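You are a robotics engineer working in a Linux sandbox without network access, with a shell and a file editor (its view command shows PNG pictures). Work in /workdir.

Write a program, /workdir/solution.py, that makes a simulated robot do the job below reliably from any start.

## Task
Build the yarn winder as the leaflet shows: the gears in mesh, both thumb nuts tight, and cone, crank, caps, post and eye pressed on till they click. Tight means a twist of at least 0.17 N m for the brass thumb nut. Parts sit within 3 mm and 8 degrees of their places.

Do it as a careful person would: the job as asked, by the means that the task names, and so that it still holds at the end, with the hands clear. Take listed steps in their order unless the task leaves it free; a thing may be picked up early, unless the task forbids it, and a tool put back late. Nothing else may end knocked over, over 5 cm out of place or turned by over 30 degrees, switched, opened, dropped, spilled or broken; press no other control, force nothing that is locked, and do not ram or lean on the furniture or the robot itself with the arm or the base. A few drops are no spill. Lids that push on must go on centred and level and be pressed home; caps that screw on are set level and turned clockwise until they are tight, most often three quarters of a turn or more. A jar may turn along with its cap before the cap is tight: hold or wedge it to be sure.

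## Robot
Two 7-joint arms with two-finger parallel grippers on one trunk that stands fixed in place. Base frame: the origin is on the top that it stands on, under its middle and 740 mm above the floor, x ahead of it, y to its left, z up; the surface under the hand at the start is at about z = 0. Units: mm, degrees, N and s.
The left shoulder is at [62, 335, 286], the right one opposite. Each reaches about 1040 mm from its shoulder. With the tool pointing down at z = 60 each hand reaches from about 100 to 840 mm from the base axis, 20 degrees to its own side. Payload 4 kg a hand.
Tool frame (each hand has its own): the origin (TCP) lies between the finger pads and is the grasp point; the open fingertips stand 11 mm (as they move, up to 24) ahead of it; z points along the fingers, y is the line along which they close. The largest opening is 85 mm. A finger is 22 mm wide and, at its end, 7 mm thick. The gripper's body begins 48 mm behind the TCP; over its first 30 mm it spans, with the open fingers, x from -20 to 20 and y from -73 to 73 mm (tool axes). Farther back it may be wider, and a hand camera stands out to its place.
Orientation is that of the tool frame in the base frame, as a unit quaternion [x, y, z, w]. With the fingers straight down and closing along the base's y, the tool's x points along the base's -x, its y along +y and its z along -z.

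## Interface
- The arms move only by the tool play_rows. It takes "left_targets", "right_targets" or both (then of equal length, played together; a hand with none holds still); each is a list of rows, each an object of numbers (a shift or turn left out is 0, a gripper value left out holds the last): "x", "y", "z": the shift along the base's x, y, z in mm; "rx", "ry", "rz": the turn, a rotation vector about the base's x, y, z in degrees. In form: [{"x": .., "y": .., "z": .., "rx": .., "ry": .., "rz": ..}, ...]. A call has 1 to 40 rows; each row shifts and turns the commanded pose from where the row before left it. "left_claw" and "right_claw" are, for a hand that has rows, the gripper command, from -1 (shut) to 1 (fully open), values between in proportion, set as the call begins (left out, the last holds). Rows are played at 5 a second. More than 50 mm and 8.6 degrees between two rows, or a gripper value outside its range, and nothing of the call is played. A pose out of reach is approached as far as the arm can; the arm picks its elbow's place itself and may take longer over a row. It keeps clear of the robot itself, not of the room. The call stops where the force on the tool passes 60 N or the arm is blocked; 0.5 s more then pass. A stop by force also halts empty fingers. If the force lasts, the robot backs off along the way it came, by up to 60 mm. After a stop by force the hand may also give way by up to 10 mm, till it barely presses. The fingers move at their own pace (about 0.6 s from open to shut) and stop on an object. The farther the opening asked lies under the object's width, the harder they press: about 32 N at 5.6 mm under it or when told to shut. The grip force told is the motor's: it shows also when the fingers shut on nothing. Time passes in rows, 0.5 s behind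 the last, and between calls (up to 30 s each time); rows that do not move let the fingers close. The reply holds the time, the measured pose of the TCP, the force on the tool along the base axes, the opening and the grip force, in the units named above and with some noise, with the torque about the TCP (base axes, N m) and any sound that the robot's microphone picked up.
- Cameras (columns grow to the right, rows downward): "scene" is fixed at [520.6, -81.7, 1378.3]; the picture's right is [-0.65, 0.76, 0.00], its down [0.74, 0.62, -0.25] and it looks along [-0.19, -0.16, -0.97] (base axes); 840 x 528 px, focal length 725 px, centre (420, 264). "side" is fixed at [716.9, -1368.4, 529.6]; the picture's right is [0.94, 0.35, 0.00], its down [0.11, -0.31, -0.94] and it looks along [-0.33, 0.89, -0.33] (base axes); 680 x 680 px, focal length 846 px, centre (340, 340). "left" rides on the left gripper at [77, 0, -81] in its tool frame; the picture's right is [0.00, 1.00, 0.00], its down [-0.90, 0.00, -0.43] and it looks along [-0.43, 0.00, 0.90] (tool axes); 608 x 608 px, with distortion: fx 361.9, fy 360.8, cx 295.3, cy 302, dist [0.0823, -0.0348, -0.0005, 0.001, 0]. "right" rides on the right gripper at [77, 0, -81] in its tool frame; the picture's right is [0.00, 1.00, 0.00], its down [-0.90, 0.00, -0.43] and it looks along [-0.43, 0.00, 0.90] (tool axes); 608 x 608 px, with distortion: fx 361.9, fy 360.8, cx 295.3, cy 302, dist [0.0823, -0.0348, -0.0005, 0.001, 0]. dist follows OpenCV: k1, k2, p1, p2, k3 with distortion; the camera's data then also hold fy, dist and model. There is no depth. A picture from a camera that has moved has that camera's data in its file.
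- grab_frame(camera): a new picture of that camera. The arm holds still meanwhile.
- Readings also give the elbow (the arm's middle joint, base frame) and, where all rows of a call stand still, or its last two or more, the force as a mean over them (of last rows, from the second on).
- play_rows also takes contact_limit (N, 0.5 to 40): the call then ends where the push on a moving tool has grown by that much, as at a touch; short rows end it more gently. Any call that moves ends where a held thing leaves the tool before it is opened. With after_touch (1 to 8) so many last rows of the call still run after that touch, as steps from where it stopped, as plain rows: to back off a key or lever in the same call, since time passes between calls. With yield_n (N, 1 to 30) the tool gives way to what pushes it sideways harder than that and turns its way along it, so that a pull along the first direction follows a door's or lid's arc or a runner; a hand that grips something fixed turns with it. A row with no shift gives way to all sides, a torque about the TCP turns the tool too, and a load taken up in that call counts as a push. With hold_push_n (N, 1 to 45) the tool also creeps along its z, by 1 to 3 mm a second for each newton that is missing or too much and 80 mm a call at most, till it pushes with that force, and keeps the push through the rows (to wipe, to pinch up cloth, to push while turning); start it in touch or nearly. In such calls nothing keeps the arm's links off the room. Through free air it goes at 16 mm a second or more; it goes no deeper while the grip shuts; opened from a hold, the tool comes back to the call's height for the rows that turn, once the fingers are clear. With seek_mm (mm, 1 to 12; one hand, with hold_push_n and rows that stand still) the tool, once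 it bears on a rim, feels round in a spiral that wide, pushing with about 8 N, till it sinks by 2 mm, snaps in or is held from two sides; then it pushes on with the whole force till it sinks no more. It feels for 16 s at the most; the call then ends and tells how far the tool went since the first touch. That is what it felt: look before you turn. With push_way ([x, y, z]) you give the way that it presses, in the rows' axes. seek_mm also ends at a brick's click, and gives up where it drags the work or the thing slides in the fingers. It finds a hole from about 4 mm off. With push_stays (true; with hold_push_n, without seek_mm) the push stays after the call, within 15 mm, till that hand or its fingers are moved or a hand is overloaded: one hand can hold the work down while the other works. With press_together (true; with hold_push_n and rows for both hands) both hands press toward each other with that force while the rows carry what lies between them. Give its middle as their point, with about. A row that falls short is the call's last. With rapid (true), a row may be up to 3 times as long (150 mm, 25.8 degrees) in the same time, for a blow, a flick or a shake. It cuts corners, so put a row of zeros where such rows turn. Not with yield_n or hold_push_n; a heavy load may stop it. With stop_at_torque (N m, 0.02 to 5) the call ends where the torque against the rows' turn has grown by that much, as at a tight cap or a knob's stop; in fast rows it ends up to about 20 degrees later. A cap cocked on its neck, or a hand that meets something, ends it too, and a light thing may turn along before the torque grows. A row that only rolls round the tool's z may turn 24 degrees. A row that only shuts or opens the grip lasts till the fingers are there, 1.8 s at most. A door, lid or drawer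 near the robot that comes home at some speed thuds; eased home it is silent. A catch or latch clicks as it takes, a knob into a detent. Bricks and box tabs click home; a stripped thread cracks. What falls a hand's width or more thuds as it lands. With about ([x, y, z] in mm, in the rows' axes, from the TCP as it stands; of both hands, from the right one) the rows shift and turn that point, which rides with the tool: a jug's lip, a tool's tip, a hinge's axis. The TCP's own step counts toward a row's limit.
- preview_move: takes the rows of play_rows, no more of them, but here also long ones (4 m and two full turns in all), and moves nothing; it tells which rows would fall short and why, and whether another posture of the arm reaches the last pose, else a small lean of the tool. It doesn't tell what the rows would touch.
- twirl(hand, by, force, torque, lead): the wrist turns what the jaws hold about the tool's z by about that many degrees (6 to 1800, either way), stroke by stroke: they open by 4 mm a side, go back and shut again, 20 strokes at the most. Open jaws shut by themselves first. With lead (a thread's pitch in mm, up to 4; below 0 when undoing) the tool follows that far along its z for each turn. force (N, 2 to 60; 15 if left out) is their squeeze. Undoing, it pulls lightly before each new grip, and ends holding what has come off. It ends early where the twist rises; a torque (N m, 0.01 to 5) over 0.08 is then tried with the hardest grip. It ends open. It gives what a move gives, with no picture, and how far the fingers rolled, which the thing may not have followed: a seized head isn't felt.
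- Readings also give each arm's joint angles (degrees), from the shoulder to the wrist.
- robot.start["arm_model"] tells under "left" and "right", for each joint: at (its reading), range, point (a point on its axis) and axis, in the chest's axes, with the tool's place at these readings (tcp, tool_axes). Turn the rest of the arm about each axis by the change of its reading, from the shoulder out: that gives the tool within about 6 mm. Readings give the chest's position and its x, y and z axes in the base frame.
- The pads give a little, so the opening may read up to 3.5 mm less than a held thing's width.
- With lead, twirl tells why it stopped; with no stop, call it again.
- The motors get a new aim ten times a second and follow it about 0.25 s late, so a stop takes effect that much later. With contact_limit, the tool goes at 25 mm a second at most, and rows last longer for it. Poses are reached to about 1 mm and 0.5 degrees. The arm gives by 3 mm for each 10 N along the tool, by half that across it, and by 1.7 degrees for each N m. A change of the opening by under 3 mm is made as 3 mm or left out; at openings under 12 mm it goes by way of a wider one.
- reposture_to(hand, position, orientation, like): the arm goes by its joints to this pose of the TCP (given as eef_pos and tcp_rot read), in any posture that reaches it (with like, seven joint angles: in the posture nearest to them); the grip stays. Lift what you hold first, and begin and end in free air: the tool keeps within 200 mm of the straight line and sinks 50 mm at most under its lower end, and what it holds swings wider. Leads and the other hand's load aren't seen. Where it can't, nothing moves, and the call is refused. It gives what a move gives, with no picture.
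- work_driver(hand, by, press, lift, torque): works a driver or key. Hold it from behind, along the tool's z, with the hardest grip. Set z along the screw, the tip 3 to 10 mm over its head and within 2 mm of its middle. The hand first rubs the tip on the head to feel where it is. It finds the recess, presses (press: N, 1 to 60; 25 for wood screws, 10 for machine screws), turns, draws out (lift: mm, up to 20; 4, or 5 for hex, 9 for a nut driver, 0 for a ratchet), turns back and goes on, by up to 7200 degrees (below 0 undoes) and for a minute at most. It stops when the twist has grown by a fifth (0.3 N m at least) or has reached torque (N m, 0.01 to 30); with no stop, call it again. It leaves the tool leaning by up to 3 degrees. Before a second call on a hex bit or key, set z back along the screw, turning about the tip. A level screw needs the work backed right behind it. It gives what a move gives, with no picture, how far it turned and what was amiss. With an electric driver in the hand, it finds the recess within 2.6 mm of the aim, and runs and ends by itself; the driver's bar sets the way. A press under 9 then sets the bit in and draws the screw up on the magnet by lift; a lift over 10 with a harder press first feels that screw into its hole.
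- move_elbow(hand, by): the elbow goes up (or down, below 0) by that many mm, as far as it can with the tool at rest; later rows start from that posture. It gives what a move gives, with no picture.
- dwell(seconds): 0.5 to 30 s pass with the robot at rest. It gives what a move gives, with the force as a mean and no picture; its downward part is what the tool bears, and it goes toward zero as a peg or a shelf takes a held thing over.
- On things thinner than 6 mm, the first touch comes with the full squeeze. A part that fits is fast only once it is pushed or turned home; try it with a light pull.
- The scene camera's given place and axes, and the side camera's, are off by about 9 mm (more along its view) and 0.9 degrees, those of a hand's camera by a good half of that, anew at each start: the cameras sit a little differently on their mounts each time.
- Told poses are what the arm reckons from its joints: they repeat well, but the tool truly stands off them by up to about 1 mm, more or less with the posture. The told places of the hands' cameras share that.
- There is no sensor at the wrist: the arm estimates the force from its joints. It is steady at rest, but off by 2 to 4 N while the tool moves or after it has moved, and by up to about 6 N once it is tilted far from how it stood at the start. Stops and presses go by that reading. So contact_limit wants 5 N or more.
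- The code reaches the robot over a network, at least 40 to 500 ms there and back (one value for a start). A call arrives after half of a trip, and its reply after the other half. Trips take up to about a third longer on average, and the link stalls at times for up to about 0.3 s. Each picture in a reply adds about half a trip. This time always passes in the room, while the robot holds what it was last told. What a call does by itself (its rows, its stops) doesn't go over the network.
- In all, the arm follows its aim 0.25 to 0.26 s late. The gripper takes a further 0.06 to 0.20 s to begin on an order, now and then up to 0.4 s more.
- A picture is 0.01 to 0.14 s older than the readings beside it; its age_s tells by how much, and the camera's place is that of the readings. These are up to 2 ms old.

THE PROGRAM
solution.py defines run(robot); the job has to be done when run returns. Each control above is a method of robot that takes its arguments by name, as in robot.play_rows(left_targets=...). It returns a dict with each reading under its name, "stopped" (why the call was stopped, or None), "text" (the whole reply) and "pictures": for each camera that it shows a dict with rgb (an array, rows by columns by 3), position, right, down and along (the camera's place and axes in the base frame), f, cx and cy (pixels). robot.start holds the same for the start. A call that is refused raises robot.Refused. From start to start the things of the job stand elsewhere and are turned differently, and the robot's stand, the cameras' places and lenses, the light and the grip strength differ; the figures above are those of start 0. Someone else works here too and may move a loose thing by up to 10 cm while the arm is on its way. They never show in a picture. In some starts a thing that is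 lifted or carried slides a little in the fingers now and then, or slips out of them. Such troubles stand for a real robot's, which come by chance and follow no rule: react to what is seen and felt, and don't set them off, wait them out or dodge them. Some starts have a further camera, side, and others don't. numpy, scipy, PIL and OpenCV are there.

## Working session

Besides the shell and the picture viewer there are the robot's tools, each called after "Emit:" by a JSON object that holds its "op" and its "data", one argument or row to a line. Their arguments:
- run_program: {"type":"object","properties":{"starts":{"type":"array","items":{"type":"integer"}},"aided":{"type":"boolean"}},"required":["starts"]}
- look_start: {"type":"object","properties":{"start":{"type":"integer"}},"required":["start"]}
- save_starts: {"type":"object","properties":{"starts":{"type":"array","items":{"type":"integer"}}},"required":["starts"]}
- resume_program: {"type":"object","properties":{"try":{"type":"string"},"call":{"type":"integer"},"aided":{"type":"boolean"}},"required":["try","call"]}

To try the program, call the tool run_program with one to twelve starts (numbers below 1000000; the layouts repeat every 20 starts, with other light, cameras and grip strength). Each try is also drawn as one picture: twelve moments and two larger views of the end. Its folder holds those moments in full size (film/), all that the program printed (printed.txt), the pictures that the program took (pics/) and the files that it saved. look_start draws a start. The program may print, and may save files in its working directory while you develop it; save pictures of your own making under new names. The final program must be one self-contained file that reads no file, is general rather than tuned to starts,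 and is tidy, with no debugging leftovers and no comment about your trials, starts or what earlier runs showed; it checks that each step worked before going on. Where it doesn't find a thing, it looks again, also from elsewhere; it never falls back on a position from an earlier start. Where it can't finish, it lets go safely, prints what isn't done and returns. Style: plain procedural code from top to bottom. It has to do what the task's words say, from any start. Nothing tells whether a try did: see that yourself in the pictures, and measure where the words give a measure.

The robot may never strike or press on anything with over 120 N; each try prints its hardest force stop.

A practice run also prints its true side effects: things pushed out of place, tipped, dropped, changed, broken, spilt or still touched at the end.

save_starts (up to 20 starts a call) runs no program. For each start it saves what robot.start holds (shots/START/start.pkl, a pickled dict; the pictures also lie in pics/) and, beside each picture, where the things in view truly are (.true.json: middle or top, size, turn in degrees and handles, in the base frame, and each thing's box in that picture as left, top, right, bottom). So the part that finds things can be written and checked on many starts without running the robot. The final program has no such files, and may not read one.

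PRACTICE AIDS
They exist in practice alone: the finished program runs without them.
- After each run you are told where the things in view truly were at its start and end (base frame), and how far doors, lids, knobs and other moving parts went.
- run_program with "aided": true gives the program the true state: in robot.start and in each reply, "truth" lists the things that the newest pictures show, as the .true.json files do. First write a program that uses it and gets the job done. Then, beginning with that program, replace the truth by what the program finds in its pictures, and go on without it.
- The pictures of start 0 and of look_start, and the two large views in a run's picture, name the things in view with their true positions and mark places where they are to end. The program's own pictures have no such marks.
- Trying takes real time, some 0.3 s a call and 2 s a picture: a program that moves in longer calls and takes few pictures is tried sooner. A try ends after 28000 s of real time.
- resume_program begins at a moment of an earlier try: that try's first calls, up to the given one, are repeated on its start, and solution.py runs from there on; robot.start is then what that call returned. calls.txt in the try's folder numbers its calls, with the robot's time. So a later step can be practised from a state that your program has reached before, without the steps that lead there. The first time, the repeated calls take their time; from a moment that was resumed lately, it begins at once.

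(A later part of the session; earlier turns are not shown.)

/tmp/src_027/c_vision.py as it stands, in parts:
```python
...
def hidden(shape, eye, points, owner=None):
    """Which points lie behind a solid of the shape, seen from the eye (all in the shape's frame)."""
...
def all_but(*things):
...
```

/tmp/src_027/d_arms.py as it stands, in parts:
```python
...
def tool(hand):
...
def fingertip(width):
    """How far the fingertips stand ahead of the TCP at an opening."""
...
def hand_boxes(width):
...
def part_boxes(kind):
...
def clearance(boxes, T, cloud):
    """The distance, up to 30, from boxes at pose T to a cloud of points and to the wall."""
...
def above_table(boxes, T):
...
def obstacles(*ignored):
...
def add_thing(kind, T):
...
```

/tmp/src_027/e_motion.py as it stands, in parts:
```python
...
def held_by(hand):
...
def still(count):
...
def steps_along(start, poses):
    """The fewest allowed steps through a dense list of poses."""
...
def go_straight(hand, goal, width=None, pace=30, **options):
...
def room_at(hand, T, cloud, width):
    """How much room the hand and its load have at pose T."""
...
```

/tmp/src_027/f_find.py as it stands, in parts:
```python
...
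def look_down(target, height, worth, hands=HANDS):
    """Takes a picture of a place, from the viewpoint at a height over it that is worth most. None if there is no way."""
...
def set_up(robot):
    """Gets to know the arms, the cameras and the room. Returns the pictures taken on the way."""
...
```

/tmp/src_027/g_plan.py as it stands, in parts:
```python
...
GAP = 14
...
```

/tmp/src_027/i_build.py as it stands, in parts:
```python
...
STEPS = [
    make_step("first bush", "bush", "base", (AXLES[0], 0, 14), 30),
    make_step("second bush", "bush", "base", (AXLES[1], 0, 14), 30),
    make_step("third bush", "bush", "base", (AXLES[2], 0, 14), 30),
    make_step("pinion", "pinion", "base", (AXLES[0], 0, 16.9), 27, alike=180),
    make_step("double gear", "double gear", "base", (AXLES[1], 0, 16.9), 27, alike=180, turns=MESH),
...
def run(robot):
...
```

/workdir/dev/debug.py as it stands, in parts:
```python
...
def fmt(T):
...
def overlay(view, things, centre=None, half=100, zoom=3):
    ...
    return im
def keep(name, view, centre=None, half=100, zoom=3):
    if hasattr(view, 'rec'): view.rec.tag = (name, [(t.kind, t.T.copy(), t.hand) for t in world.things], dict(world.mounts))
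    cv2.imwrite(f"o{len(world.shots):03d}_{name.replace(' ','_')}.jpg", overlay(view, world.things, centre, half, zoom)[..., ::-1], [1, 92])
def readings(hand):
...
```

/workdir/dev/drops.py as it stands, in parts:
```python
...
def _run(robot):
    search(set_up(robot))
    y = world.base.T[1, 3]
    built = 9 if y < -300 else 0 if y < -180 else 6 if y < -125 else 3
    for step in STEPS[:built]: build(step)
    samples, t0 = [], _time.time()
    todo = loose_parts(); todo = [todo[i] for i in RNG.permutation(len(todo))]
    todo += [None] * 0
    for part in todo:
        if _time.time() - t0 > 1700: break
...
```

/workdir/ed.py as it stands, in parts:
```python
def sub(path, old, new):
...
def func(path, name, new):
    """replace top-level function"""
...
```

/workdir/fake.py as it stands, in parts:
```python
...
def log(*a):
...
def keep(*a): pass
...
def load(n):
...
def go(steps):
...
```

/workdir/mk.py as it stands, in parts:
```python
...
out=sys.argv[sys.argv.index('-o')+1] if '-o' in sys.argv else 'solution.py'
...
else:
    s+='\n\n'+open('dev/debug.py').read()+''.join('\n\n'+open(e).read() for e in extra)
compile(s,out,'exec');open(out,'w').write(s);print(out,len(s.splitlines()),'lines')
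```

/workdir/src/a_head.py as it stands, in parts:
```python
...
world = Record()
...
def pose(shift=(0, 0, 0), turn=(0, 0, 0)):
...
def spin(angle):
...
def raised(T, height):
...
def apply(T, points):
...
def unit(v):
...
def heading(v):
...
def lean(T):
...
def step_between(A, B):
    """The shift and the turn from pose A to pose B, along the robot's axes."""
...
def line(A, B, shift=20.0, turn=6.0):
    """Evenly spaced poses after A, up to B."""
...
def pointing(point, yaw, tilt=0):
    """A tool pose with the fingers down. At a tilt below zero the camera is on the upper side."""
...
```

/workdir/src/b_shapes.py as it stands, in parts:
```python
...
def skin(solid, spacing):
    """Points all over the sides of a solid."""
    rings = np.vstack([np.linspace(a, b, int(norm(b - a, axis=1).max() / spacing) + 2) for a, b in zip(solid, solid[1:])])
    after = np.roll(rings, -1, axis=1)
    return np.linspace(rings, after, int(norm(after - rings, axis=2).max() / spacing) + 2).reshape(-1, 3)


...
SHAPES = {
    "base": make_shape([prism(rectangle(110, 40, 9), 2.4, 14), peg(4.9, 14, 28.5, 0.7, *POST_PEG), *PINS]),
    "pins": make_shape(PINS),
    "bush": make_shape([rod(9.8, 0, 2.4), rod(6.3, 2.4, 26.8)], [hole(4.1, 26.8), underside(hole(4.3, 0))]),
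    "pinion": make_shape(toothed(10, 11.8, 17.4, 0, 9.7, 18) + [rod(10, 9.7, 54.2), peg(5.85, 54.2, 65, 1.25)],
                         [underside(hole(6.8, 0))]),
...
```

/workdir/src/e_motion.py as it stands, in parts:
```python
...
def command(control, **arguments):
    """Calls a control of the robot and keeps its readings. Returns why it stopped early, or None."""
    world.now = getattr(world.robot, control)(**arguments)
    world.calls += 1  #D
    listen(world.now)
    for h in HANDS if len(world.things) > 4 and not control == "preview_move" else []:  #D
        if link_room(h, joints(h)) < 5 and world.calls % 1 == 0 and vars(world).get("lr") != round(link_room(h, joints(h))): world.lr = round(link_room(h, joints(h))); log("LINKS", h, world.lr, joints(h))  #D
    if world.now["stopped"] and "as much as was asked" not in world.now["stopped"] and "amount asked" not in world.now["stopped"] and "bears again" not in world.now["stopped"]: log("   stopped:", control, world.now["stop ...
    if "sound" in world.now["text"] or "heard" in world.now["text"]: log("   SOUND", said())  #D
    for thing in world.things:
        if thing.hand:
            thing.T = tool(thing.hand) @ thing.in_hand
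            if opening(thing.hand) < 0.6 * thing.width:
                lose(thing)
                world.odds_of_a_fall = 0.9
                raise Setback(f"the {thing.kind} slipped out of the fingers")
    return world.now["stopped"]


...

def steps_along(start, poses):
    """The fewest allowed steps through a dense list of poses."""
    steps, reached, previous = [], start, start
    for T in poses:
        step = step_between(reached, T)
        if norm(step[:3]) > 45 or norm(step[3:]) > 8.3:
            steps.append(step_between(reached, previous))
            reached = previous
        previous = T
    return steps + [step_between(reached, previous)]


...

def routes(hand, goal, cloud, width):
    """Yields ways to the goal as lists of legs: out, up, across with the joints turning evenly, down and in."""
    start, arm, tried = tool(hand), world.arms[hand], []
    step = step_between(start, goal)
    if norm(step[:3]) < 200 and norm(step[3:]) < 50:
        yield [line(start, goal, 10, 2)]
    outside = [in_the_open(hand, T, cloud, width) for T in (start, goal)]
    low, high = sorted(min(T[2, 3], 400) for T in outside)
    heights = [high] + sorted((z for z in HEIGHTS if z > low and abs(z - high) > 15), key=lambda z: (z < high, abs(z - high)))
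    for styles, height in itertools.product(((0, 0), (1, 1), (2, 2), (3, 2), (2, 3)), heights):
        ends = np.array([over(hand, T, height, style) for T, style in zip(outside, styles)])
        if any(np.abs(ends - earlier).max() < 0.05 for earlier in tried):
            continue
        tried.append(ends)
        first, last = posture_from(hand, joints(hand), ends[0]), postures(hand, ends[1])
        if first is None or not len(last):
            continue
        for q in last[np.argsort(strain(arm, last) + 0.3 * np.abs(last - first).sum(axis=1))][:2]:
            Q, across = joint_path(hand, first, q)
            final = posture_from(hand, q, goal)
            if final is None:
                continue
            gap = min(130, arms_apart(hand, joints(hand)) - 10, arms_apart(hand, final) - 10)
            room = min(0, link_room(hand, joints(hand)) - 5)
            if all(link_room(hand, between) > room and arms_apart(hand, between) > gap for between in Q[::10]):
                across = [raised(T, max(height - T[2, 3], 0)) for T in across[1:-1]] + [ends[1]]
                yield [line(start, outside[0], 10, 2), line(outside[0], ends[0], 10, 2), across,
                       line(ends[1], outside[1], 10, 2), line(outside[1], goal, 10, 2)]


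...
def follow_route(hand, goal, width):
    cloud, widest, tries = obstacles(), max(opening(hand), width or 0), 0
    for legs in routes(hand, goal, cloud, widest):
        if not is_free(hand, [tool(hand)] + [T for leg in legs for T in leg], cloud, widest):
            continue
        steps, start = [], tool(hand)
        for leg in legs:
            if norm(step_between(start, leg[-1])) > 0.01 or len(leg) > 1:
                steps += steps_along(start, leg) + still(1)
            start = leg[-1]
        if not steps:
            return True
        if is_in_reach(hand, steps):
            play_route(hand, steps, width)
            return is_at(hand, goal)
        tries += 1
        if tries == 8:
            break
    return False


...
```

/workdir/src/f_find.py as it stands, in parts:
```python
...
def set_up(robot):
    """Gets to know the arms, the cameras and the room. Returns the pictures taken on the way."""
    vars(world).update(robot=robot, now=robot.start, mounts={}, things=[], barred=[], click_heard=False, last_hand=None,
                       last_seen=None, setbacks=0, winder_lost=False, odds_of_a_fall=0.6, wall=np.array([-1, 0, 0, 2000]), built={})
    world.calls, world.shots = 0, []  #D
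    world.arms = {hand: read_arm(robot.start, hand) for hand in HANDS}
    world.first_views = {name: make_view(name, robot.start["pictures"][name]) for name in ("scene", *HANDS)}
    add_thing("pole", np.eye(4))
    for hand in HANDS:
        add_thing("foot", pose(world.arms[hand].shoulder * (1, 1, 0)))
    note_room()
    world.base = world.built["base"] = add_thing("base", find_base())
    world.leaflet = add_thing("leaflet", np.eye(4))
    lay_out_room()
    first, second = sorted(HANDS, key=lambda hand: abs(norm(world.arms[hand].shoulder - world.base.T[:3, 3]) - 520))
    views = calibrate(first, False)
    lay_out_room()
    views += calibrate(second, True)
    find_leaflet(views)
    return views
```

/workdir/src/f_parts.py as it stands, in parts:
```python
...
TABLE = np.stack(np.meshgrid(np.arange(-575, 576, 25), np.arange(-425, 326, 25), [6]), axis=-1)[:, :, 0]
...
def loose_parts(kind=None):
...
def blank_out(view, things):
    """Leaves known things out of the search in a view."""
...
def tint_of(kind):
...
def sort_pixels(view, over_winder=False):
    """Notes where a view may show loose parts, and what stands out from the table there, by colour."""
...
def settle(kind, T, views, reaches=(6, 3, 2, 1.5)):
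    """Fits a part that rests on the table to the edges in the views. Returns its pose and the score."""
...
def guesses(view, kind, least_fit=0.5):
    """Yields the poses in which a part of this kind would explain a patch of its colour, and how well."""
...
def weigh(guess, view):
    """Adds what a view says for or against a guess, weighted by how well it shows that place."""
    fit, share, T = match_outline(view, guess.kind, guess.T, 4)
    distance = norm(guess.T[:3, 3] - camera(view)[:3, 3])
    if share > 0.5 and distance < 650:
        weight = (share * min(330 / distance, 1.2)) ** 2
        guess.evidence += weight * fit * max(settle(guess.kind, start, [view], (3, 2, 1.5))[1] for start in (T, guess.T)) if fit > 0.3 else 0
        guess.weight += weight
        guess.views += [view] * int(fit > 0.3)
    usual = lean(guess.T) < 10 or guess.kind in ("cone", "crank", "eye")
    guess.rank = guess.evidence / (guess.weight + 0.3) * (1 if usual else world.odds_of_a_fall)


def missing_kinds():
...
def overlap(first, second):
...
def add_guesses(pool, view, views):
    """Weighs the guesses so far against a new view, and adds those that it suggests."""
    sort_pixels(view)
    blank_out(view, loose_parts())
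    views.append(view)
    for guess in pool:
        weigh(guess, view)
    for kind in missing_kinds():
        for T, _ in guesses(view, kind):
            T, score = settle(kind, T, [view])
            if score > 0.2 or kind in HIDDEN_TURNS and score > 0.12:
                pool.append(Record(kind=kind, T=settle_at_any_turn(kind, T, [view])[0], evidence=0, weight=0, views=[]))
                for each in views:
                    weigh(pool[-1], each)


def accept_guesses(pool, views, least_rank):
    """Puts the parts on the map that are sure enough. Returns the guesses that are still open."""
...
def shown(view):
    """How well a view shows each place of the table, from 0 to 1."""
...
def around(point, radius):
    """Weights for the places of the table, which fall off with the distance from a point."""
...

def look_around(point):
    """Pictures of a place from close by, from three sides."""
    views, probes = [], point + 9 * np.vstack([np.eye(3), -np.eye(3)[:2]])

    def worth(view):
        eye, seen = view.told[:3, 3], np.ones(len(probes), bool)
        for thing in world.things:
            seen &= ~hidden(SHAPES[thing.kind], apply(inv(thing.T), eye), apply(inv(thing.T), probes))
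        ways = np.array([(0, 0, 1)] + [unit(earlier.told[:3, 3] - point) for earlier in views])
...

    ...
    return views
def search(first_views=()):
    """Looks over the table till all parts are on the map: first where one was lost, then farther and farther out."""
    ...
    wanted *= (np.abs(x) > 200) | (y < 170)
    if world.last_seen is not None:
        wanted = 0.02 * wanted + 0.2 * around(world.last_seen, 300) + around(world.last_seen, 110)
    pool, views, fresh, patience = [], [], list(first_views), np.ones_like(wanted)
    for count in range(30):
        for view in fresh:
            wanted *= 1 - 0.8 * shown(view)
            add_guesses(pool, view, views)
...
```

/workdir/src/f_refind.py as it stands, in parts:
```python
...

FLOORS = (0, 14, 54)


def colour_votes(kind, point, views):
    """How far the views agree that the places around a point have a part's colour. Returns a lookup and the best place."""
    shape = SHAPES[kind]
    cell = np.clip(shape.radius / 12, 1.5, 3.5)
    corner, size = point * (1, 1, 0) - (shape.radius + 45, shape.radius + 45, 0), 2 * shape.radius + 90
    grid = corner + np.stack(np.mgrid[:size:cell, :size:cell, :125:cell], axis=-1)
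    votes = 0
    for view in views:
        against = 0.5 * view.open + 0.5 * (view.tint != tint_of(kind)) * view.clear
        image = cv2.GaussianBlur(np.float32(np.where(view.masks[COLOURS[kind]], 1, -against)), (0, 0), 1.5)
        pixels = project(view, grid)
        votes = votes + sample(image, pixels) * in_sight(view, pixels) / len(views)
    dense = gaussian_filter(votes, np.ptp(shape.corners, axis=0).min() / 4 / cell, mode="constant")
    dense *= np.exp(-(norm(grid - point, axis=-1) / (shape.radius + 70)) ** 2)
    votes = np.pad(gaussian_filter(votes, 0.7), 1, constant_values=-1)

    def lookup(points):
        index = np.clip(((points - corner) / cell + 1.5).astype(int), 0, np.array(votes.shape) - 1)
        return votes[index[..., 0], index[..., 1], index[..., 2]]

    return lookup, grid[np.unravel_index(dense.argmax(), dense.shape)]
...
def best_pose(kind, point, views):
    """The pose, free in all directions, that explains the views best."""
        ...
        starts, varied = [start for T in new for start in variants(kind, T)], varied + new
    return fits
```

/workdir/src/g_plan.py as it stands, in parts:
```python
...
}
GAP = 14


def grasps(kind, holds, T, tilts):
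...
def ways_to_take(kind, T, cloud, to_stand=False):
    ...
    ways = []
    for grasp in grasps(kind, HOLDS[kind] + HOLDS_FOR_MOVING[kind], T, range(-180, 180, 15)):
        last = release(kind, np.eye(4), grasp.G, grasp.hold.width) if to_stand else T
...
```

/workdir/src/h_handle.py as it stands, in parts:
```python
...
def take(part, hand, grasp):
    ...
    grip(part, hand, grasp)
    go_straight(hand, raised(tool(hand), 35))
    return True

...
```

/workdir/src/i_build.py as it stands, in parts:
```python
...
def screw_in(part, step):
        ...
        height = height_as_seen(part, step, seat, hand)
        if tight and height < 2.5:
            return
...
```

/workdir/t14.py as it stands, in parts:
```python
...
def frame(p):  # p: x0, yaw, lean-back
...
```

View /workdir/v/a.png

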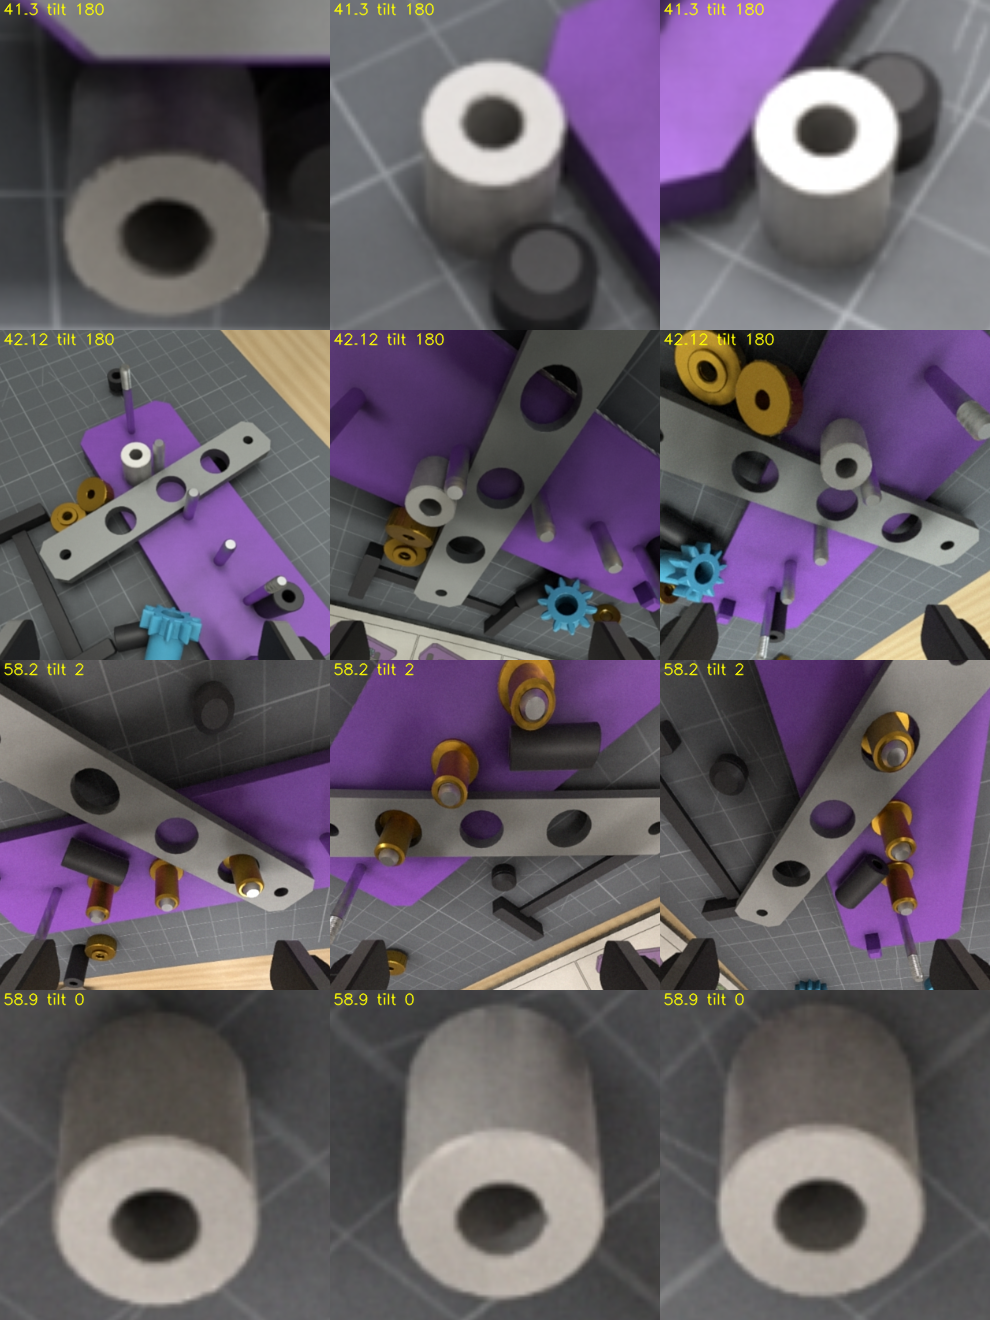

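```bash
cd /workdir && grep -h "check nut" runs/02[3-7]*/log.txt | awk '{print $4,$5,$6,$7,$8,$9,$10,$11,$12,$13,$14}' | head -30; cat > /tmp/e6.py <<'E'
from ed import *
import re
# move look_around, drop re-finding from search
func('f_parts','look_around','')
func('f_parts','search','''
def likely_places():
    x, y = TABLE[..., 0], TABLE[..., 1]
    weights = np.clip((540 - np.abs(x)) / 80, 0.1, 1) * np.clip((380 - np.abs(y + 40)) / 80, 0.1, 1)
    return weights * ((np.abs(x) > 200) | (y < 170))


def look_where_wanted(wanted, height):
    """Takes a picture of the part of the table that is most wanted. Returns the place aimed at, and the view or None."""
    dense = cv2.GaussianBlur(wanted, (0, 0), 1 if height < 200 else 2.5, borderType=cv2.BORDER_CONSTANT)
    target = apply(world.room, TABLE[np.unravel_index(dense.argmax(), dense.shape)])
    return target, look_down(target, height, lambda view: np.sum(wanted * shown(view)))


def survey(first_views=()):
    """Looks over the table till all parts are on the map, with a closer look in between where a guess is in doubt."""
    wanted, pool, views, fresh = likely_places(), [], [], list(first_views)
    patience = np.ones_like(wanted)
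    for count in range(24):
        for view in fresh:
            wanted *= 1 - 0.8 * shown(view)
            add_guesses(pool, view, views)
            pool = accept_guesses(pool, views, 0.5 if view is not fresh[-1] else 0.3 if count < 14 else 0.2)
        if not missing_kinds():
            break
        doubts = sum((guess.rank * around(guess.T[:3, 3], 35) * patience for guess in pool[:3]), 0 * wanted)
        closer = count > 1 and count % 2 == 0 and doubts.max() > 0.13
        target, view = look_where_wanted(doubts, 160) if closer else look_where_wanted(wanted, 250)
        patience *= 1 - 0.6 * around(target, 60) * closer
        log("search", count, missing_kinds(), target.round(), [(g.kind, round(float(g.rank), 2)) for g in pool[:3]])  #D
        wanted *= 1 - 0.5 * around(target, 90)
        fresh = [view] if view else []
''')
sub('f_parts','(1 if usual else world.odds_of_a_fall)','(1 if usual else 0.6)')
sub('f_parts','''    sort_pixels(view)
    for thing in loose_parts():''','''    sort_pixels(view, True)
    for thing in loose_parts():''')
sub('e_','''                world.odds_of_a_fall = 0.9
''','')
sub('f_find','''winder_lost=False, odds_of_a_fall=0.6, wall''','''winder_lost=False, wall''')
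sub('f_refind','''FLOORS = (0, 14, 54)
''','''FLOORS = (0, 14, 54)
REVERSIBLE = ("spacer", "grip", "bridge")


def look_around(kind, point):
    """Pictures of a place from close by, from three sides."""
    views, probes = [], point + 9 * np.vstack([np.eye(3), -np.eye(3)[:2]])

    def worth(view):
        eye, seen = view.told[:3, 3], np.ones(len(probes), bool)
        for thing in world.things:
            seen &= ~hidden(SHAPES[thing.kind], apply(inv(thing.T), eye), apply(inv(thing.T), probes))
        ways = np.array([(0, 0, 1)] + [unit(earlier.told[:3, 3] - point) for earlier in views])
        return (seen.mean() + 0.05) * np.prod(norm(ways - unit(eye - point), axis=1) + 0.1)

    for _ in range(3):
        attempts = (look_down(point, height + SHAPES[kind].radius, worth) for height in (65, 105, 165))
        views += itertools.islice(filter(None, attempts), 1)
    for view in views:
        sort_pixels(view, True)
        blank_out(view, loose_parts())
    return views
''')
sub('f_refind','''    return fits
''','''    return fits[0]


def examine(suspect):
    """Takes a close look at a place. Notes how the part would lie there, and how sure that is."""
    views, shape = look_around(suspect.kind, suspect.point), SHAPES[suspect.kind]
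    suspect.certainty = 0
    if len(views) > 1:
        fit = best_pose(suspect.kind, suspect.point, views)
        turn_over = 180 * (suspect.kind in REVERSIBLE and lean(fit.T) > 90)
        suspect.T = fit.T @ pose(shape.middle, (turn_over, 0, 0)) @ pose(-shape.middle)
        suspect.certainty = fit.merit / shape.radius * (fit.score > 0.28)
        log("examined", suspect.kind, suspect.point.round(), "promise %.2f" % suspect.promise, fmt(suspect.T), "score %.2f colour %.2f even %d certainty %.1f" % (fit.score, fit.colour, fit.even, suspect.certainty))  #D
        for i, view in enumerate(views): keep("exam%d_" % i + suspect.kind, view, apply(suspect.T, shape.middle), 60 + 2 * shape.radius, 200 / (60 + 2 * shape.radius), [suspect])  #D


def suspects_in(view):
    """Yields the places where a view may show a missing part."""
    sort_pixels(view, True)
    blank_out(view, loose_parts())
    for kind in missing_kinds():
        for T, fit in guesses(view, kind, 0.2):
            T, score = settle(kind, T, [view])
            point = apply(T, SHAPES[kind].middle)
            promise = fit * score * min(400 / norm(point - view.told[:3, 3]), 1) ** 2 * (1.5 if tint_of(kind) else 1)
            yield Record(kind=kind, point=point, promise=promise)


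def find_again():
    """Looks for the parts that are missing: first where one was last seen, then farther and farther out."""
    wanted, suspects, examined = likely_places(), [], []
    if world.last_seen is not None:
        wanted = 0.02 * wanted + 0.2 * around(world.last_seen, 300) + around(world.last_seen, 110)
    world.last_seen = None
    for count in range(22):
        if not missing_kinds():
            return
        target, view = look_where_wanted(wanted, 250)
        log("search", count, missing_kinds(), target.round())  #D
        wanted *= (1 - 0.5 * around(target, 90)) * (1 - 0.8 * shown(view) if view else 1)
        suspects += suspects_in(view) if view else []
        for suspect in sorted(suspects, key=lambda suspect: -suspect.promise):
            repeats = sum(done.kind == suspect.kind and norm(done.point - suspect.point) < 35 for done in examined)
            if (suspect.kind in missing_kinds() and suspect.promise > max(0.3 * 0.85 ** count, 0.06)
                    and repeats <= count // 10 and len(examined) < 2 + count // 2 + len(missing_kinds())):
                examine(suspect)
                examined.append(suspect)
                accept_examined([suspect], 2.5)
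        accept_examined(examined, 2.5 if count < 5 else 1.5)


def accept_examined(examined, least_certainty):
    for suspect in sorted(examined, key=lambda suspect: -suspect.certainty):
        if (suspect.certainty > least_certainty and suspect.kind in missing_kinds()
                and not any(overlap(suspect, part) for part in loose_parts(suspect.kind))):
            add_thing(suspect.kind, suspect.T)
''')
sub('i_','''    if world.last_seen is not None:
        search()
    if not loose_parts(step.kind):
        world.things = all_but(*loose_parts())
        search()
''','''    if world.last_seen is not None or not loose_parts(step.kind):
        find_again()
    if not loose_parts(step.kind):
        world.things = all_but(*loose_parts())
        survey()
''')
sub('i_','search(set_up(robot))','survey(set_up(robot))')
sub('i_','if tight and height < 2.5:','if tight and abs(height) < 2.8:')
sub('dev/debug.py','''def keep(name, view, centre=None, half=100, zoom=3):''','''def keep(name, view, centre=None, half=100, zoom=3, more=[]):''')
sub('dev/debug.py','overlay(view, world.things, centre','overlay(view, world.things + more, centre')
# top faces in clouds
sub('b_','''    """Points all over the sides of a solid."""
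''','''    """Points all over the sides and the top of a solid."""
    solid = np.concatenate([solid, 0 * solid[-1:] + solid[-1].mean(axis=0)])
''')
# grasps aware of what is near
func('g_','grasps','''
def grasps(kind, holds, T, tilts, cloud=None):
    """Ways to grip a part that rests at T: records with the hold and the tool's pose in the part's frame.

    The fingers go less deep, or off the middle, where they would touch the table or the points of a cloud.
    """
    result, own = [], apply(T, SHAPES[kind].cloud)
    near = own[:0] if cloud is None else cloud[cdist(cloud, own[::10]).min(axis=1) < 60]
    for rank, place in enumerate(holds):
        level = heading(T[2, :2])
        yaws = place.yaws or (range(0, 360, 15) if abs(T[2, 2]) > 0.97 else (level, level + 180))
        shut, *parted = [hand_boxes(place.width + gap) for gap in (0, 4, GAP)]
        for yaw, tilt in itertools.product(yaws, tilts):
            aim = pointing(place.point, yaw, tilt)
            if place.endwise:
                aim, tilt = pose(place.point) @ spin(level + tilt) @ pose(turn=(yaw, 0, 0)), 90
            roll = abs((T @ aim)[2, 1])
            if roll > (0.2 if own[:, 2].min() < 2 and is_at_rest(kind, T) else 0.7) or lean(T @ aim) < 117:
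                continue
            side = 1 if (T @ aim)[2, 0] > 0 else -1
            for shift, depth in [(0, place.depth), (0, 0.75 * place.depth), *OFF_THE_MIDDLE]:
                G = aim @ pose((side * shift, 0, depth - fingertip(place.width)))
                if (above_table(shut, T @ G) > 1.3 and min(clearance(boxes, T @ G, own) for boxes in parted) > 0.8
                        and min(clearance(boxes, T @ G, near) for boxes in parted) > 3):
                    cost = 30 * rank + 3 * abs(place.depth - depth) + 2 * abs(shift) + 100 * max(roll - 0.2, 0)
                    result.append(Record(hold=place, G=G, tilt=tilt, cost=cost))
                    break
    return result
''')
sub('g_','''GAP = 14
''','''GAP = 14
OFF_THE_MIDDLE = ((0, 4), (5, 5), (-5, 5), (6.5, 4), (-6.5, 4), (7, 3), (-7, 3))
''')
sub('g_','''            if roll > (0.2 if own[:, 2].min() < 2 and is_at_rest(kind, T) else 0.7) or lean(T @ aim) < 117:''','''            if roll > 0.7 or lean(T @ aim) < 117:''')
sub('g_','T, range(-180, 180, 15)):','T, range(-180, 180, 15), cloud):')
sub('h_','''    go_straight(hand, raised(tool(hand), 35))
''','''    cloud, boxes = obstacles(), part_boxes(part.kind)
    heights = [height for height in (35, 50, 65, 80) if clearance(boxes, raised(part.T, height), cloud) > 5]
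    go_straight(hand, raised(tool(hand), min(heights, default=35)))
''')
# low carry
sub('e_','''                yield [line(start, outside[0], 10, 2), line(outside[0], ends[0], 10, 2), across,
                       line(ends[1], outside[1], 10, 2), line(outside[1], goal, 10, 2)]
''','''                out, back_in = line(start, outside[0], 10, 2), line(outside[1], goal, 10, 2)
                up, down = line(outside[0], ends[0], 10, 2), line(ends[1], outside[1], 10, 2)
                if held_by(hand):
                    yield [out, kept_low(hand, out[-1:] + up + across + down, cloud, width), back_in]
                yield [out, up, across, down, back_in]
''')
sub('e_','''def routes(hand, goal''','''def kept_low(hand, poses, cloud, width):
    """The same way with a load, but no higher than is needed to pass over things."""
    heights = np.array([T[2, 3] for T in poses])
    needed, least = heights.copy(), heights[[0, -1]].min()
    for i in range(1, len(poses) - 1):
        while needed[i] > least and room_at(hand, raised(poses[i], needed[i] - 10 - heights[i]), cloud, width) > 25:
            needed[i] -= 10
    way = np.cumsum([0] + [norm(step_between(a, b) * (1, 1, 0, 1, 1, 1)) for a, b in zip(poses, poses[1:])])
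    needed = np.clip(np.max(needed - 1.5 * np.abs(way[:, None] - way), axis=1), least, heights)
    poses = [raised(T, change) for T, change in zip(poses, needed - heights)]
    return [T for a, b in zip(poses, poses[1:]) for T in line(a, b, 10, 2)]


def routes(hand, goal''')
sub('e_','def steps_along(start, poses):','def steps_along(start, poses, pace):')
sub('e_','if norm(step[:3]) > 45 or','if norm(step[:3]) > pace or')
sub('e_','steps += steps_along(start, leg) + still(1)','steps += steps_along(start, leg, 28 if held_by(hand) else 45) + still(1)')
E
python3 /tmp/e6.py; python3 mk.py; cat fake.py; cat t41.py
```

```text
check nut [0. 0. 0.03 0. 0. 0. ] 0.73 [([54.0,
check nut [0. 0. 0.11 0. 0. 0. ] 0.72 [([54.0,
check nut [ 0. 0. -0.4 0. 0. 0. ] 0.63
check nut [0. 0. 0.1 0. 0. 0. ] 0.56 [([54.0,
check nut [ 0. 0. -0.1 0. 0. 0. ] 0.67
check nut [ 0. 0. -0.6 0. 0. 0. ] 0.60
check nut [ 0. 0. -0.2 0. 0. 0. ] 0.69
check nut [ 0. 0. -0.7 0. 0. 0. ] 0.70
check nut [ 0. 0. -4.3 0. 0. 0. ] 0.66
check nut [ 0. 0. -4.5 0. 0. 0. ] 0.60
check nut [ 0. 0. -0.8 0. 0. 0. ] 0.48
check nut [0. 0. 0.1 0. 0. 0. ] 0.66 []
check nut [0. 0. 0.2 0. 0. 0. ] 0.69 []
check nut [ 0. 0. -0.5 0. 0. 0. ] 0.69
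check nut [0. 0. 0. 0. 0. 0.] 0.57 [] 
check nut [ 0. 0. -0.3 0. 0. 0. ] 0.70
check nut [ 0. 0. -0.2 0. 0. 0. ] 0.70
solution.py 2301 lines
"""offline planner test: python3 fake.py layout[,layout..] [drop kind attitude-index x y]"""
import pickle,sys,time,os
exec(open('solution.py').read())
LOG=[]
def log(*a):
    LOG.append(' '.join(map(str,a)))
    if os.environ.get('V'): print('   ',LOG[-1][:200])
def keep(*a): pass
def save_state(n): pass
def readings(h): return ''
def said(): return ''
class Fake:
    class Refused(Exception): pass
    def __init__(s,start): s.start=start; s.q={h:np.array(start[h+'_joint angles'],float) for h in HANDS}; s.w={h:85. for h in HANDS}; s.t=0
    def reply(s,stopped=None):
        r={'stopped':stopped,'text':'','time':s.t}
        for h in HANDS:
            T=forward(world.arms[h],s.q[h][None])[2][0]
            r[h+'_eef_pos']=T[:3,3]; r[h+'_tcp_rot']=Rotation.from_matrix(T[:3,:3]).as_quat(); r[h+'_joint angles']=s.q[h]; r[h+'_gripper_width']=s.w[h]
        return r
    def meets(s,h,q):
        d=lambda q:cdist(links(h,q)[2:],links(other_hand(h),s.q[other_hand(h)])).min()
        return d(q)<135 and d(q)<d(s.q[h])-3
    def walk(s,h,rows):
        arm=world.arms[h]; q=s.q[h]; T=forward(arm,q[None])[2][0]
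        for r in rows:
            G=stepped(T,np.array([r[k] for k in ('x','y','z','rx','ry','rz')]))
            for B in line(T,G,60,12):
                Q,ok=converge(arm,q[None],B); Q=q+wrap(Q-q); P=postures(h,B)
                if len(P):
                    i=np.argmin(np.abs(P-Q).sum(axis=1)+0.3*strain(arm,P))
                    if np.abs(P[i]-Q[0]).max()<45: Q,ok=P[i][None],[True]
                if not ok[0] or joint_room(arm,Q).min()<-2: return q,'short: reach'
                if s.meets(h,Q[0]): return q,'short: other arm'
                q=Q[0]
            T=G
        return q,None
    def play_rows(s,**k):
        h='left' if 'left_targets' in k else 'right'
        s.q[h],why=s.walk(h,k[h+'_targets']); s.t+=0.5+len(k[h+'_targets'])/5
        if h+'_claw' in k: s.w[h]=(k[h+'_claw']+1)*42.5
        if held_by(h): s.w[h]=held_by(h).width
        return s.reply(why)
    def preview_move(s,**k):
        h='left' if 'left_targets' in k else 'right'
        return {'text':s.walk(h,k[h+'_targets'])[1] or 'ok'}
    def move_elbow(s,hand,by):
        s.q[hand]=postures(hand,tool(hand))[np.argmin(np.abs(postures(hand,tool(hand))-s.q[hand]).sum(axis=1)+3*strain(world.arms[hand],postures(hand,tool(hand))))]; return s.reply()
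    def reposture_to(s,hand,position,orientation,like):
        if any(s.meets(hand,q) for q in np.linspace(s.q[hand],like,8)[-1:]): raise s.Refused('other arm')
        s.q[hand]=np.array(like); s.t+=5; return s.reply()
def photograph(h): return None
def look_at_loose_part(p,v): pass
def look_at_held_part(p,v): pass
def look_at_winder(v): pass
def look_at_support(s,v): pass
_set_jaws=set_jaws
def set_jaws(h,w):
    if w==0 and GRIP: world.robot.w[h]=GRIP[0]; world.now=world.robot.reply()
    else: _set_jaws(h,w)
GRIP=[]; _grip=grip
def grip(part,hand,grasp):
    GRIP[:]=[grasp.hold.width]; _grip(part,hand,grasp); GRIP[:]=[]
def work_down(part,step,seat):
    go_straight(part.hand,seat@inv(part.in_hand)); return is_at(part.hand,seat@inv(part.in_hand))
def push(h,f,**k): world.click_heard=True
def screw_down(part,step,seat):
    T=tool(part.hand); go_straight(part.hand,T@spin(step.sweep)); ok=is_at(part.hand,T@spin(step.sweep)); go_straight(part.hand,T); return ok
def height_as_seen(part,step,seat,hand):
    part.hand,part.T,world.built[step.name]=None,seat,part; set_jaws(hand,part.width+8); go_straight(hand,raised(tool(hand),50)); return 0
def load(n):
    start=pickle.load(open(f'shots/{n}/start.pkl','rb')); things=pickle.load(open(f'v/map{n}.pkl','rb')); robot=Fake(start)
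    src=open('solution.py').read(); init=src[src.index('    vars(world).update(robot=robot'):src.index('    world.calls, world.shots')]
    exec(init.strip(),globals(),{'robot':robot}); world.calls,world.shots=0,[]
    world.arms={h:read_arm(start,h) for h in HANDS}; world.now=robot.reply()
    for k,T in things:
        t=add_thing(k,T)
        if k=='eye' and lean(T)>10: t.T=raised(T,-apply(T,SHAPES[k].corners)[:,2].min())
        if k=='base': world.base=world.built['base']=t
        if k=='leaflet': world.leaflet=t
    L=world.leaflet.T; lay_out_room(); world.leaflet.T=L; note_room(); LOG.clear()
import builtins,io,contextlib
def go(steps):
    t0=time.time(); res='OK'
    with contextlib.redirect_stdout(sys.stdout if os.environ.get('V') else io.StringIO()):
        try:
            for step in steps: build(step)
        except DeadEnd as e: res=f'DEAD {e}'
    step=''; notes=[]
    for l in LOG:
        if l.startswith('STEP'): step=l[5:].split(' call')[0][:-2]
        if l.startswith('SETBACK'): notes.append(step+':'+l[8:])
    det={}
    for l in LOG:
        if l.startswith('detour'): k=l.split(' left')[0].split(' right')[0][7:]; det[k]=det.get(k,0)+1
    cnt={x:notes.count(x) for x in notes}
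    return f"{res} cpu {time.time()-t0:.0f} t {world.robot.t:.0f} prev-short {sum('short' in l for l in LOG)} repost {sum('reposture' in l for l in LOG)} detours {det} {cnt or ''}"
if __name__=='__main__':
    for n in sys.argv[1].split(','):
        load(int(n)); print(n,go(STEPS),flush=True)
"""offline: drop every kind in every attitude at random places of a layout, fetch it"""
import sys
exec(open("fake.py").read().split("if __name__")[0])
rng=np.random.default_rng(int(sys.argv[2]))
n=int(sys.argv[1])
kinds=sys.argv[3].split(',') if len(sys.argv)>3 else COLOURS
for kind in kinds:
    for A in attitudes(kind)[1:] if kind!='bridge' else attitudes(kind)[:1]:
        load(n); step=step_for(kind)
        for s in STEPS[:STEPS.index(step)]:
            p=loose_parts(s.kind)[0]; p.T=seat_of(s); world.built[s.name]=p
        for p in loose_parts(kind)[1:]: world.things=all_but(p)
        part=loose_parts(kind)[0]
        while True:
            T=world.room@pose((rng.uniform(-200,200),rng.uniform(-160,100),0))@spin(rng.uniform(0,360))@A
            if cdist(apply(T,SHAPES[kind].cloud),obstacles(part)).min()>3 and np.max(np.abs(apply(inv(world.room),T[:3,3])[:2])-(110,40))>0: break
        part.T=T; gap=cdist(apply(T,SHAPES[kind].cloud),obstacles(part)).min()
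        r=go([step])
        print(kind,round(lean(A)),fmt(inv(world.room)@T)[:26],'gap %.0f'%gap,r.replace('prev-short','ps'),[l.split(' (')[0].split()[-1] for l in LOG if l.startswith('detour')][:6],flush=True)
```

```bash
cd /workdir && grep -n "check nut\|STEP.*nut\|SETBACK" runs/026_start*/log.txt | cut -c1-170; (OMP_NUM_THREADS=1 timeout 550 python3 -u fake.py 7,3 > /tmp/o0 2>&1 & OMP_NUM_THREADS=1 timeout 550 python3 -u fake.py 18,10 > /tmp/o1 2>&1; wait; cat /tmp/o0 /tmp/o1)
```

```text
runs/026_start45/log.txt:38:[195s c42 p15] SETBACK the grip on the bush failed
runs/026_start45/log.txt:41:[199s c44 p16] SETBACK a part is not where it was
runs/026_start45/log.txt:144:[611s c198 p50] STEP first nut 0 call 248
runs/026_start45/log.txt:149:[626s c206 p51] SETBACK the nut slipped out of the fingers
runs/026_start45/log.txt:153:[636s c210 p53] STEP first nut 1 call 263
runs/026_start45/log.txt:165:[759s c263 p56] check nut [ 0.   0.  -4.3  0.   0.   0. ] 0.66 []
runs/026_start45/log.txt:187:[976s c356 p57] check nut [ 0.   0.  -4.5  0.   0.   0. ] 0.60 []
runs/026_start45/log.txt:188:[976s c356 p57] STEP second nut 0 call 413
runs/026_start45/log.txt:198:[1025s c376 p60] SETBACK the nut slipped out of the fingers
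runs/026_start45/log.txt:201:[1030s c378 p61] STEP second nut 1 call 439
runs/026_start45/log.txt:221:[1199s c459 p64] check nut [ 0.   0.  -0.8  0.   0.   0. ] 0.48 []
runs/026_start47/log.txt:47:[282s c54 p21] SETBACK the grip on the bush failed
runs/026_start47/log.txt:50:[286s c56 p22] SETBACK a part is not where it was
runs/026_start47/log.txt:142:[626s c184 p55] STEP first nut 0 call 239
runs/026_start47/log.txt:158:[814s c263 p58] check nut [0.  0.  0.1 0.  0.  0. ] 0.66 []
runs/026_start47/log.txt:159:[814s c263 p58] STEP second nut 0 call 321
runs/026_start47/log.txt:179:[1025s c353 p63] check nut [0.  0.  0.2 0.  0.  0. ] 0.69 []
runs/026_start48/log.txt:81:[481s c108 p29] SETBACK a part is not where it was
runs/026_start48/log.txt:147:[732s c199 p50] STEP first nut 0 call 249
runs/026_start48/log.txt:163:[917s c278 p53] check nut [ 0.   0.  -0.5  0.   0.   0. ] 0.69 []
runs/026_start48/log.txt:164:[917s c278 p53] STEP second nut 0 call 331
runs/026_start48/log.txt:179:[1094s c355 p56] check nut [0. 0. 0. 0. 0. 0.] 0.57 []
runs/026_start50/log.txt:138:[587s c197 p44] STEP first nut 0 call 241
runs/026_start50/log.txt:153:[763s c276 p47] check nut [ 0.   0.  -0.3  0.   0.   0. ] 0.70 []
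runs/026_start50/log.txt:154:[763s c276 p47] STEP second nut 0 call 323
runs/026_start50/log.txt:169:[929s c353 p50] check nut [ 0.   0.  -0.2  0.   0.   0. ] 0.70 []
7 OK cpu 463 t 372 prev-short 0 repost 0 detours {'double gear': 1, 'nut': 1, 'platter': 1, 'cone': 1, 'crank': 1, 'eye': 1} 
18 OK cpu 321 t 381 prev-short 0 repost 1 detours {'bush': 1, 'cone': 1, 'crank': 1, 'eye': 1} 
```

```bash
cd /workdir && cat > /tmp/prof.py <<'E'
import sys
exec(open("fake.py").read().split("if __name__")[0])
import cProfile,pstats
load(3); print(len(obstacles()),{k:len(s.cloud) for k,s in SHAPES.items()})
cProfile.run("print(go(STEPS[:6]))",'/tmp/p.out'); pstats.Stats('/tmp/p.out').sort_stats('cumtime').print_stats(32)
E
OMP_NUM_THREADS=1 python3 /tmp/prof.py | cut -c1-170 | grep -v "^$"
```

```text
14081 {'base': 314, 'pins': 102, 'bush': 102, 'pinion': 433, 'double gear': 565, 'drive gear': 665, 'spacer': 153, 'bridge': 181, 'nut': 158, 'platter': 422, 'cone': 642,
OK cpu 104 t 114 prev-short 0 repost 0 detours {} 
Sat Dec 26 03:10:28 2026    /tmp/p.out
         27282782 function calls (27273606 primitive calls) in 104.248 seconds
   Ordered by: cumulative time
   List reduced from 338 to 32 due to restriction <32>
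   ncalls  tottime  percall  cumtime  percall filename:lineno(function)
        1    0.000    0.000  104.248  104.248 {built-in method builtins.exec}
        1    0.000    0.000  104.247  104.247 <string>:1(<module>)
        1    0.000    0.000  104.247  104.247 <string>:83(go)
        6    0.000    0.000  104.247   17.375 <string>:2224(build)
       12    0.000    0.000   71.678    5.973 <string>:1815(reach)
       12    0.002    0.000   71.678    5.973 <string>:878(travel)
       15    0.006    0.000   69.955    4.664 <string>:838(follow_route)
        6    0.000    0.000   54.610    9.102 <string>:2176(put_in)
        6    0.000    0.000   53.744    8.957 <string>:2096(put_on)
        6    0.001    0.000   53.324    8.887 <string>:2042(line_up)
        6    0.000    0.000   49.634    8.272 <string>:1922(fetch)
     8010    0.290    0.000   37.210    0.005 <string>:700(room_at)
       55    0.019    0.000   35.660    0.648 <string>:775(routes)
     2561    4.545    0.002   33.849    0.013 <string>:477(converge)
    22675   21.066    0.001   32.922    0.001 <string>:569(clearance)
       18    0.136    0.008   32.014    1.779 <string>:762(kept_low)
        9    0.013    0.001   28.430    3.159 <string>:1698(direct_plan)
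      868    0.066    0.000   28.426    0.033 <string>:1646(effort)
     1737    0.489    0.000   27.330    0.016 <string>:505(postures)
       72    0.076    0.001   26.430    0.367 <string>:24(walk)
    16966    8.156    0.000   25.164    0.001 <string>:460(forward)
        6    0.001    0.000   21.204    3.534 <string>:1839(take)
      156    0.033    0.000   18.226    0.117 <string>:1676(best_seat)
     1585    0.051    0.000   15.399    0.010 <string>:614(easiest_posture)
       57    0.002    0.000   15.240    0.267 <string>:663(play)
       57    0.004    0.000   15.235    0.267 <string>:632(command)
       57    0.001    0.000   14.968    0.263 <string>:38(play_rows)
   197671    2.057    0.000   14.368    0.000 <string>:533(box)
    11897    0.256    0.000   14.334    0.001 <string>:546(hand_boxes)
44661/37333    0.098    0.000   13.378    0.000 {built-in method builtins.min}
       15    0.001    0.000   12.802    0.853 <string>:824(play_route)
```

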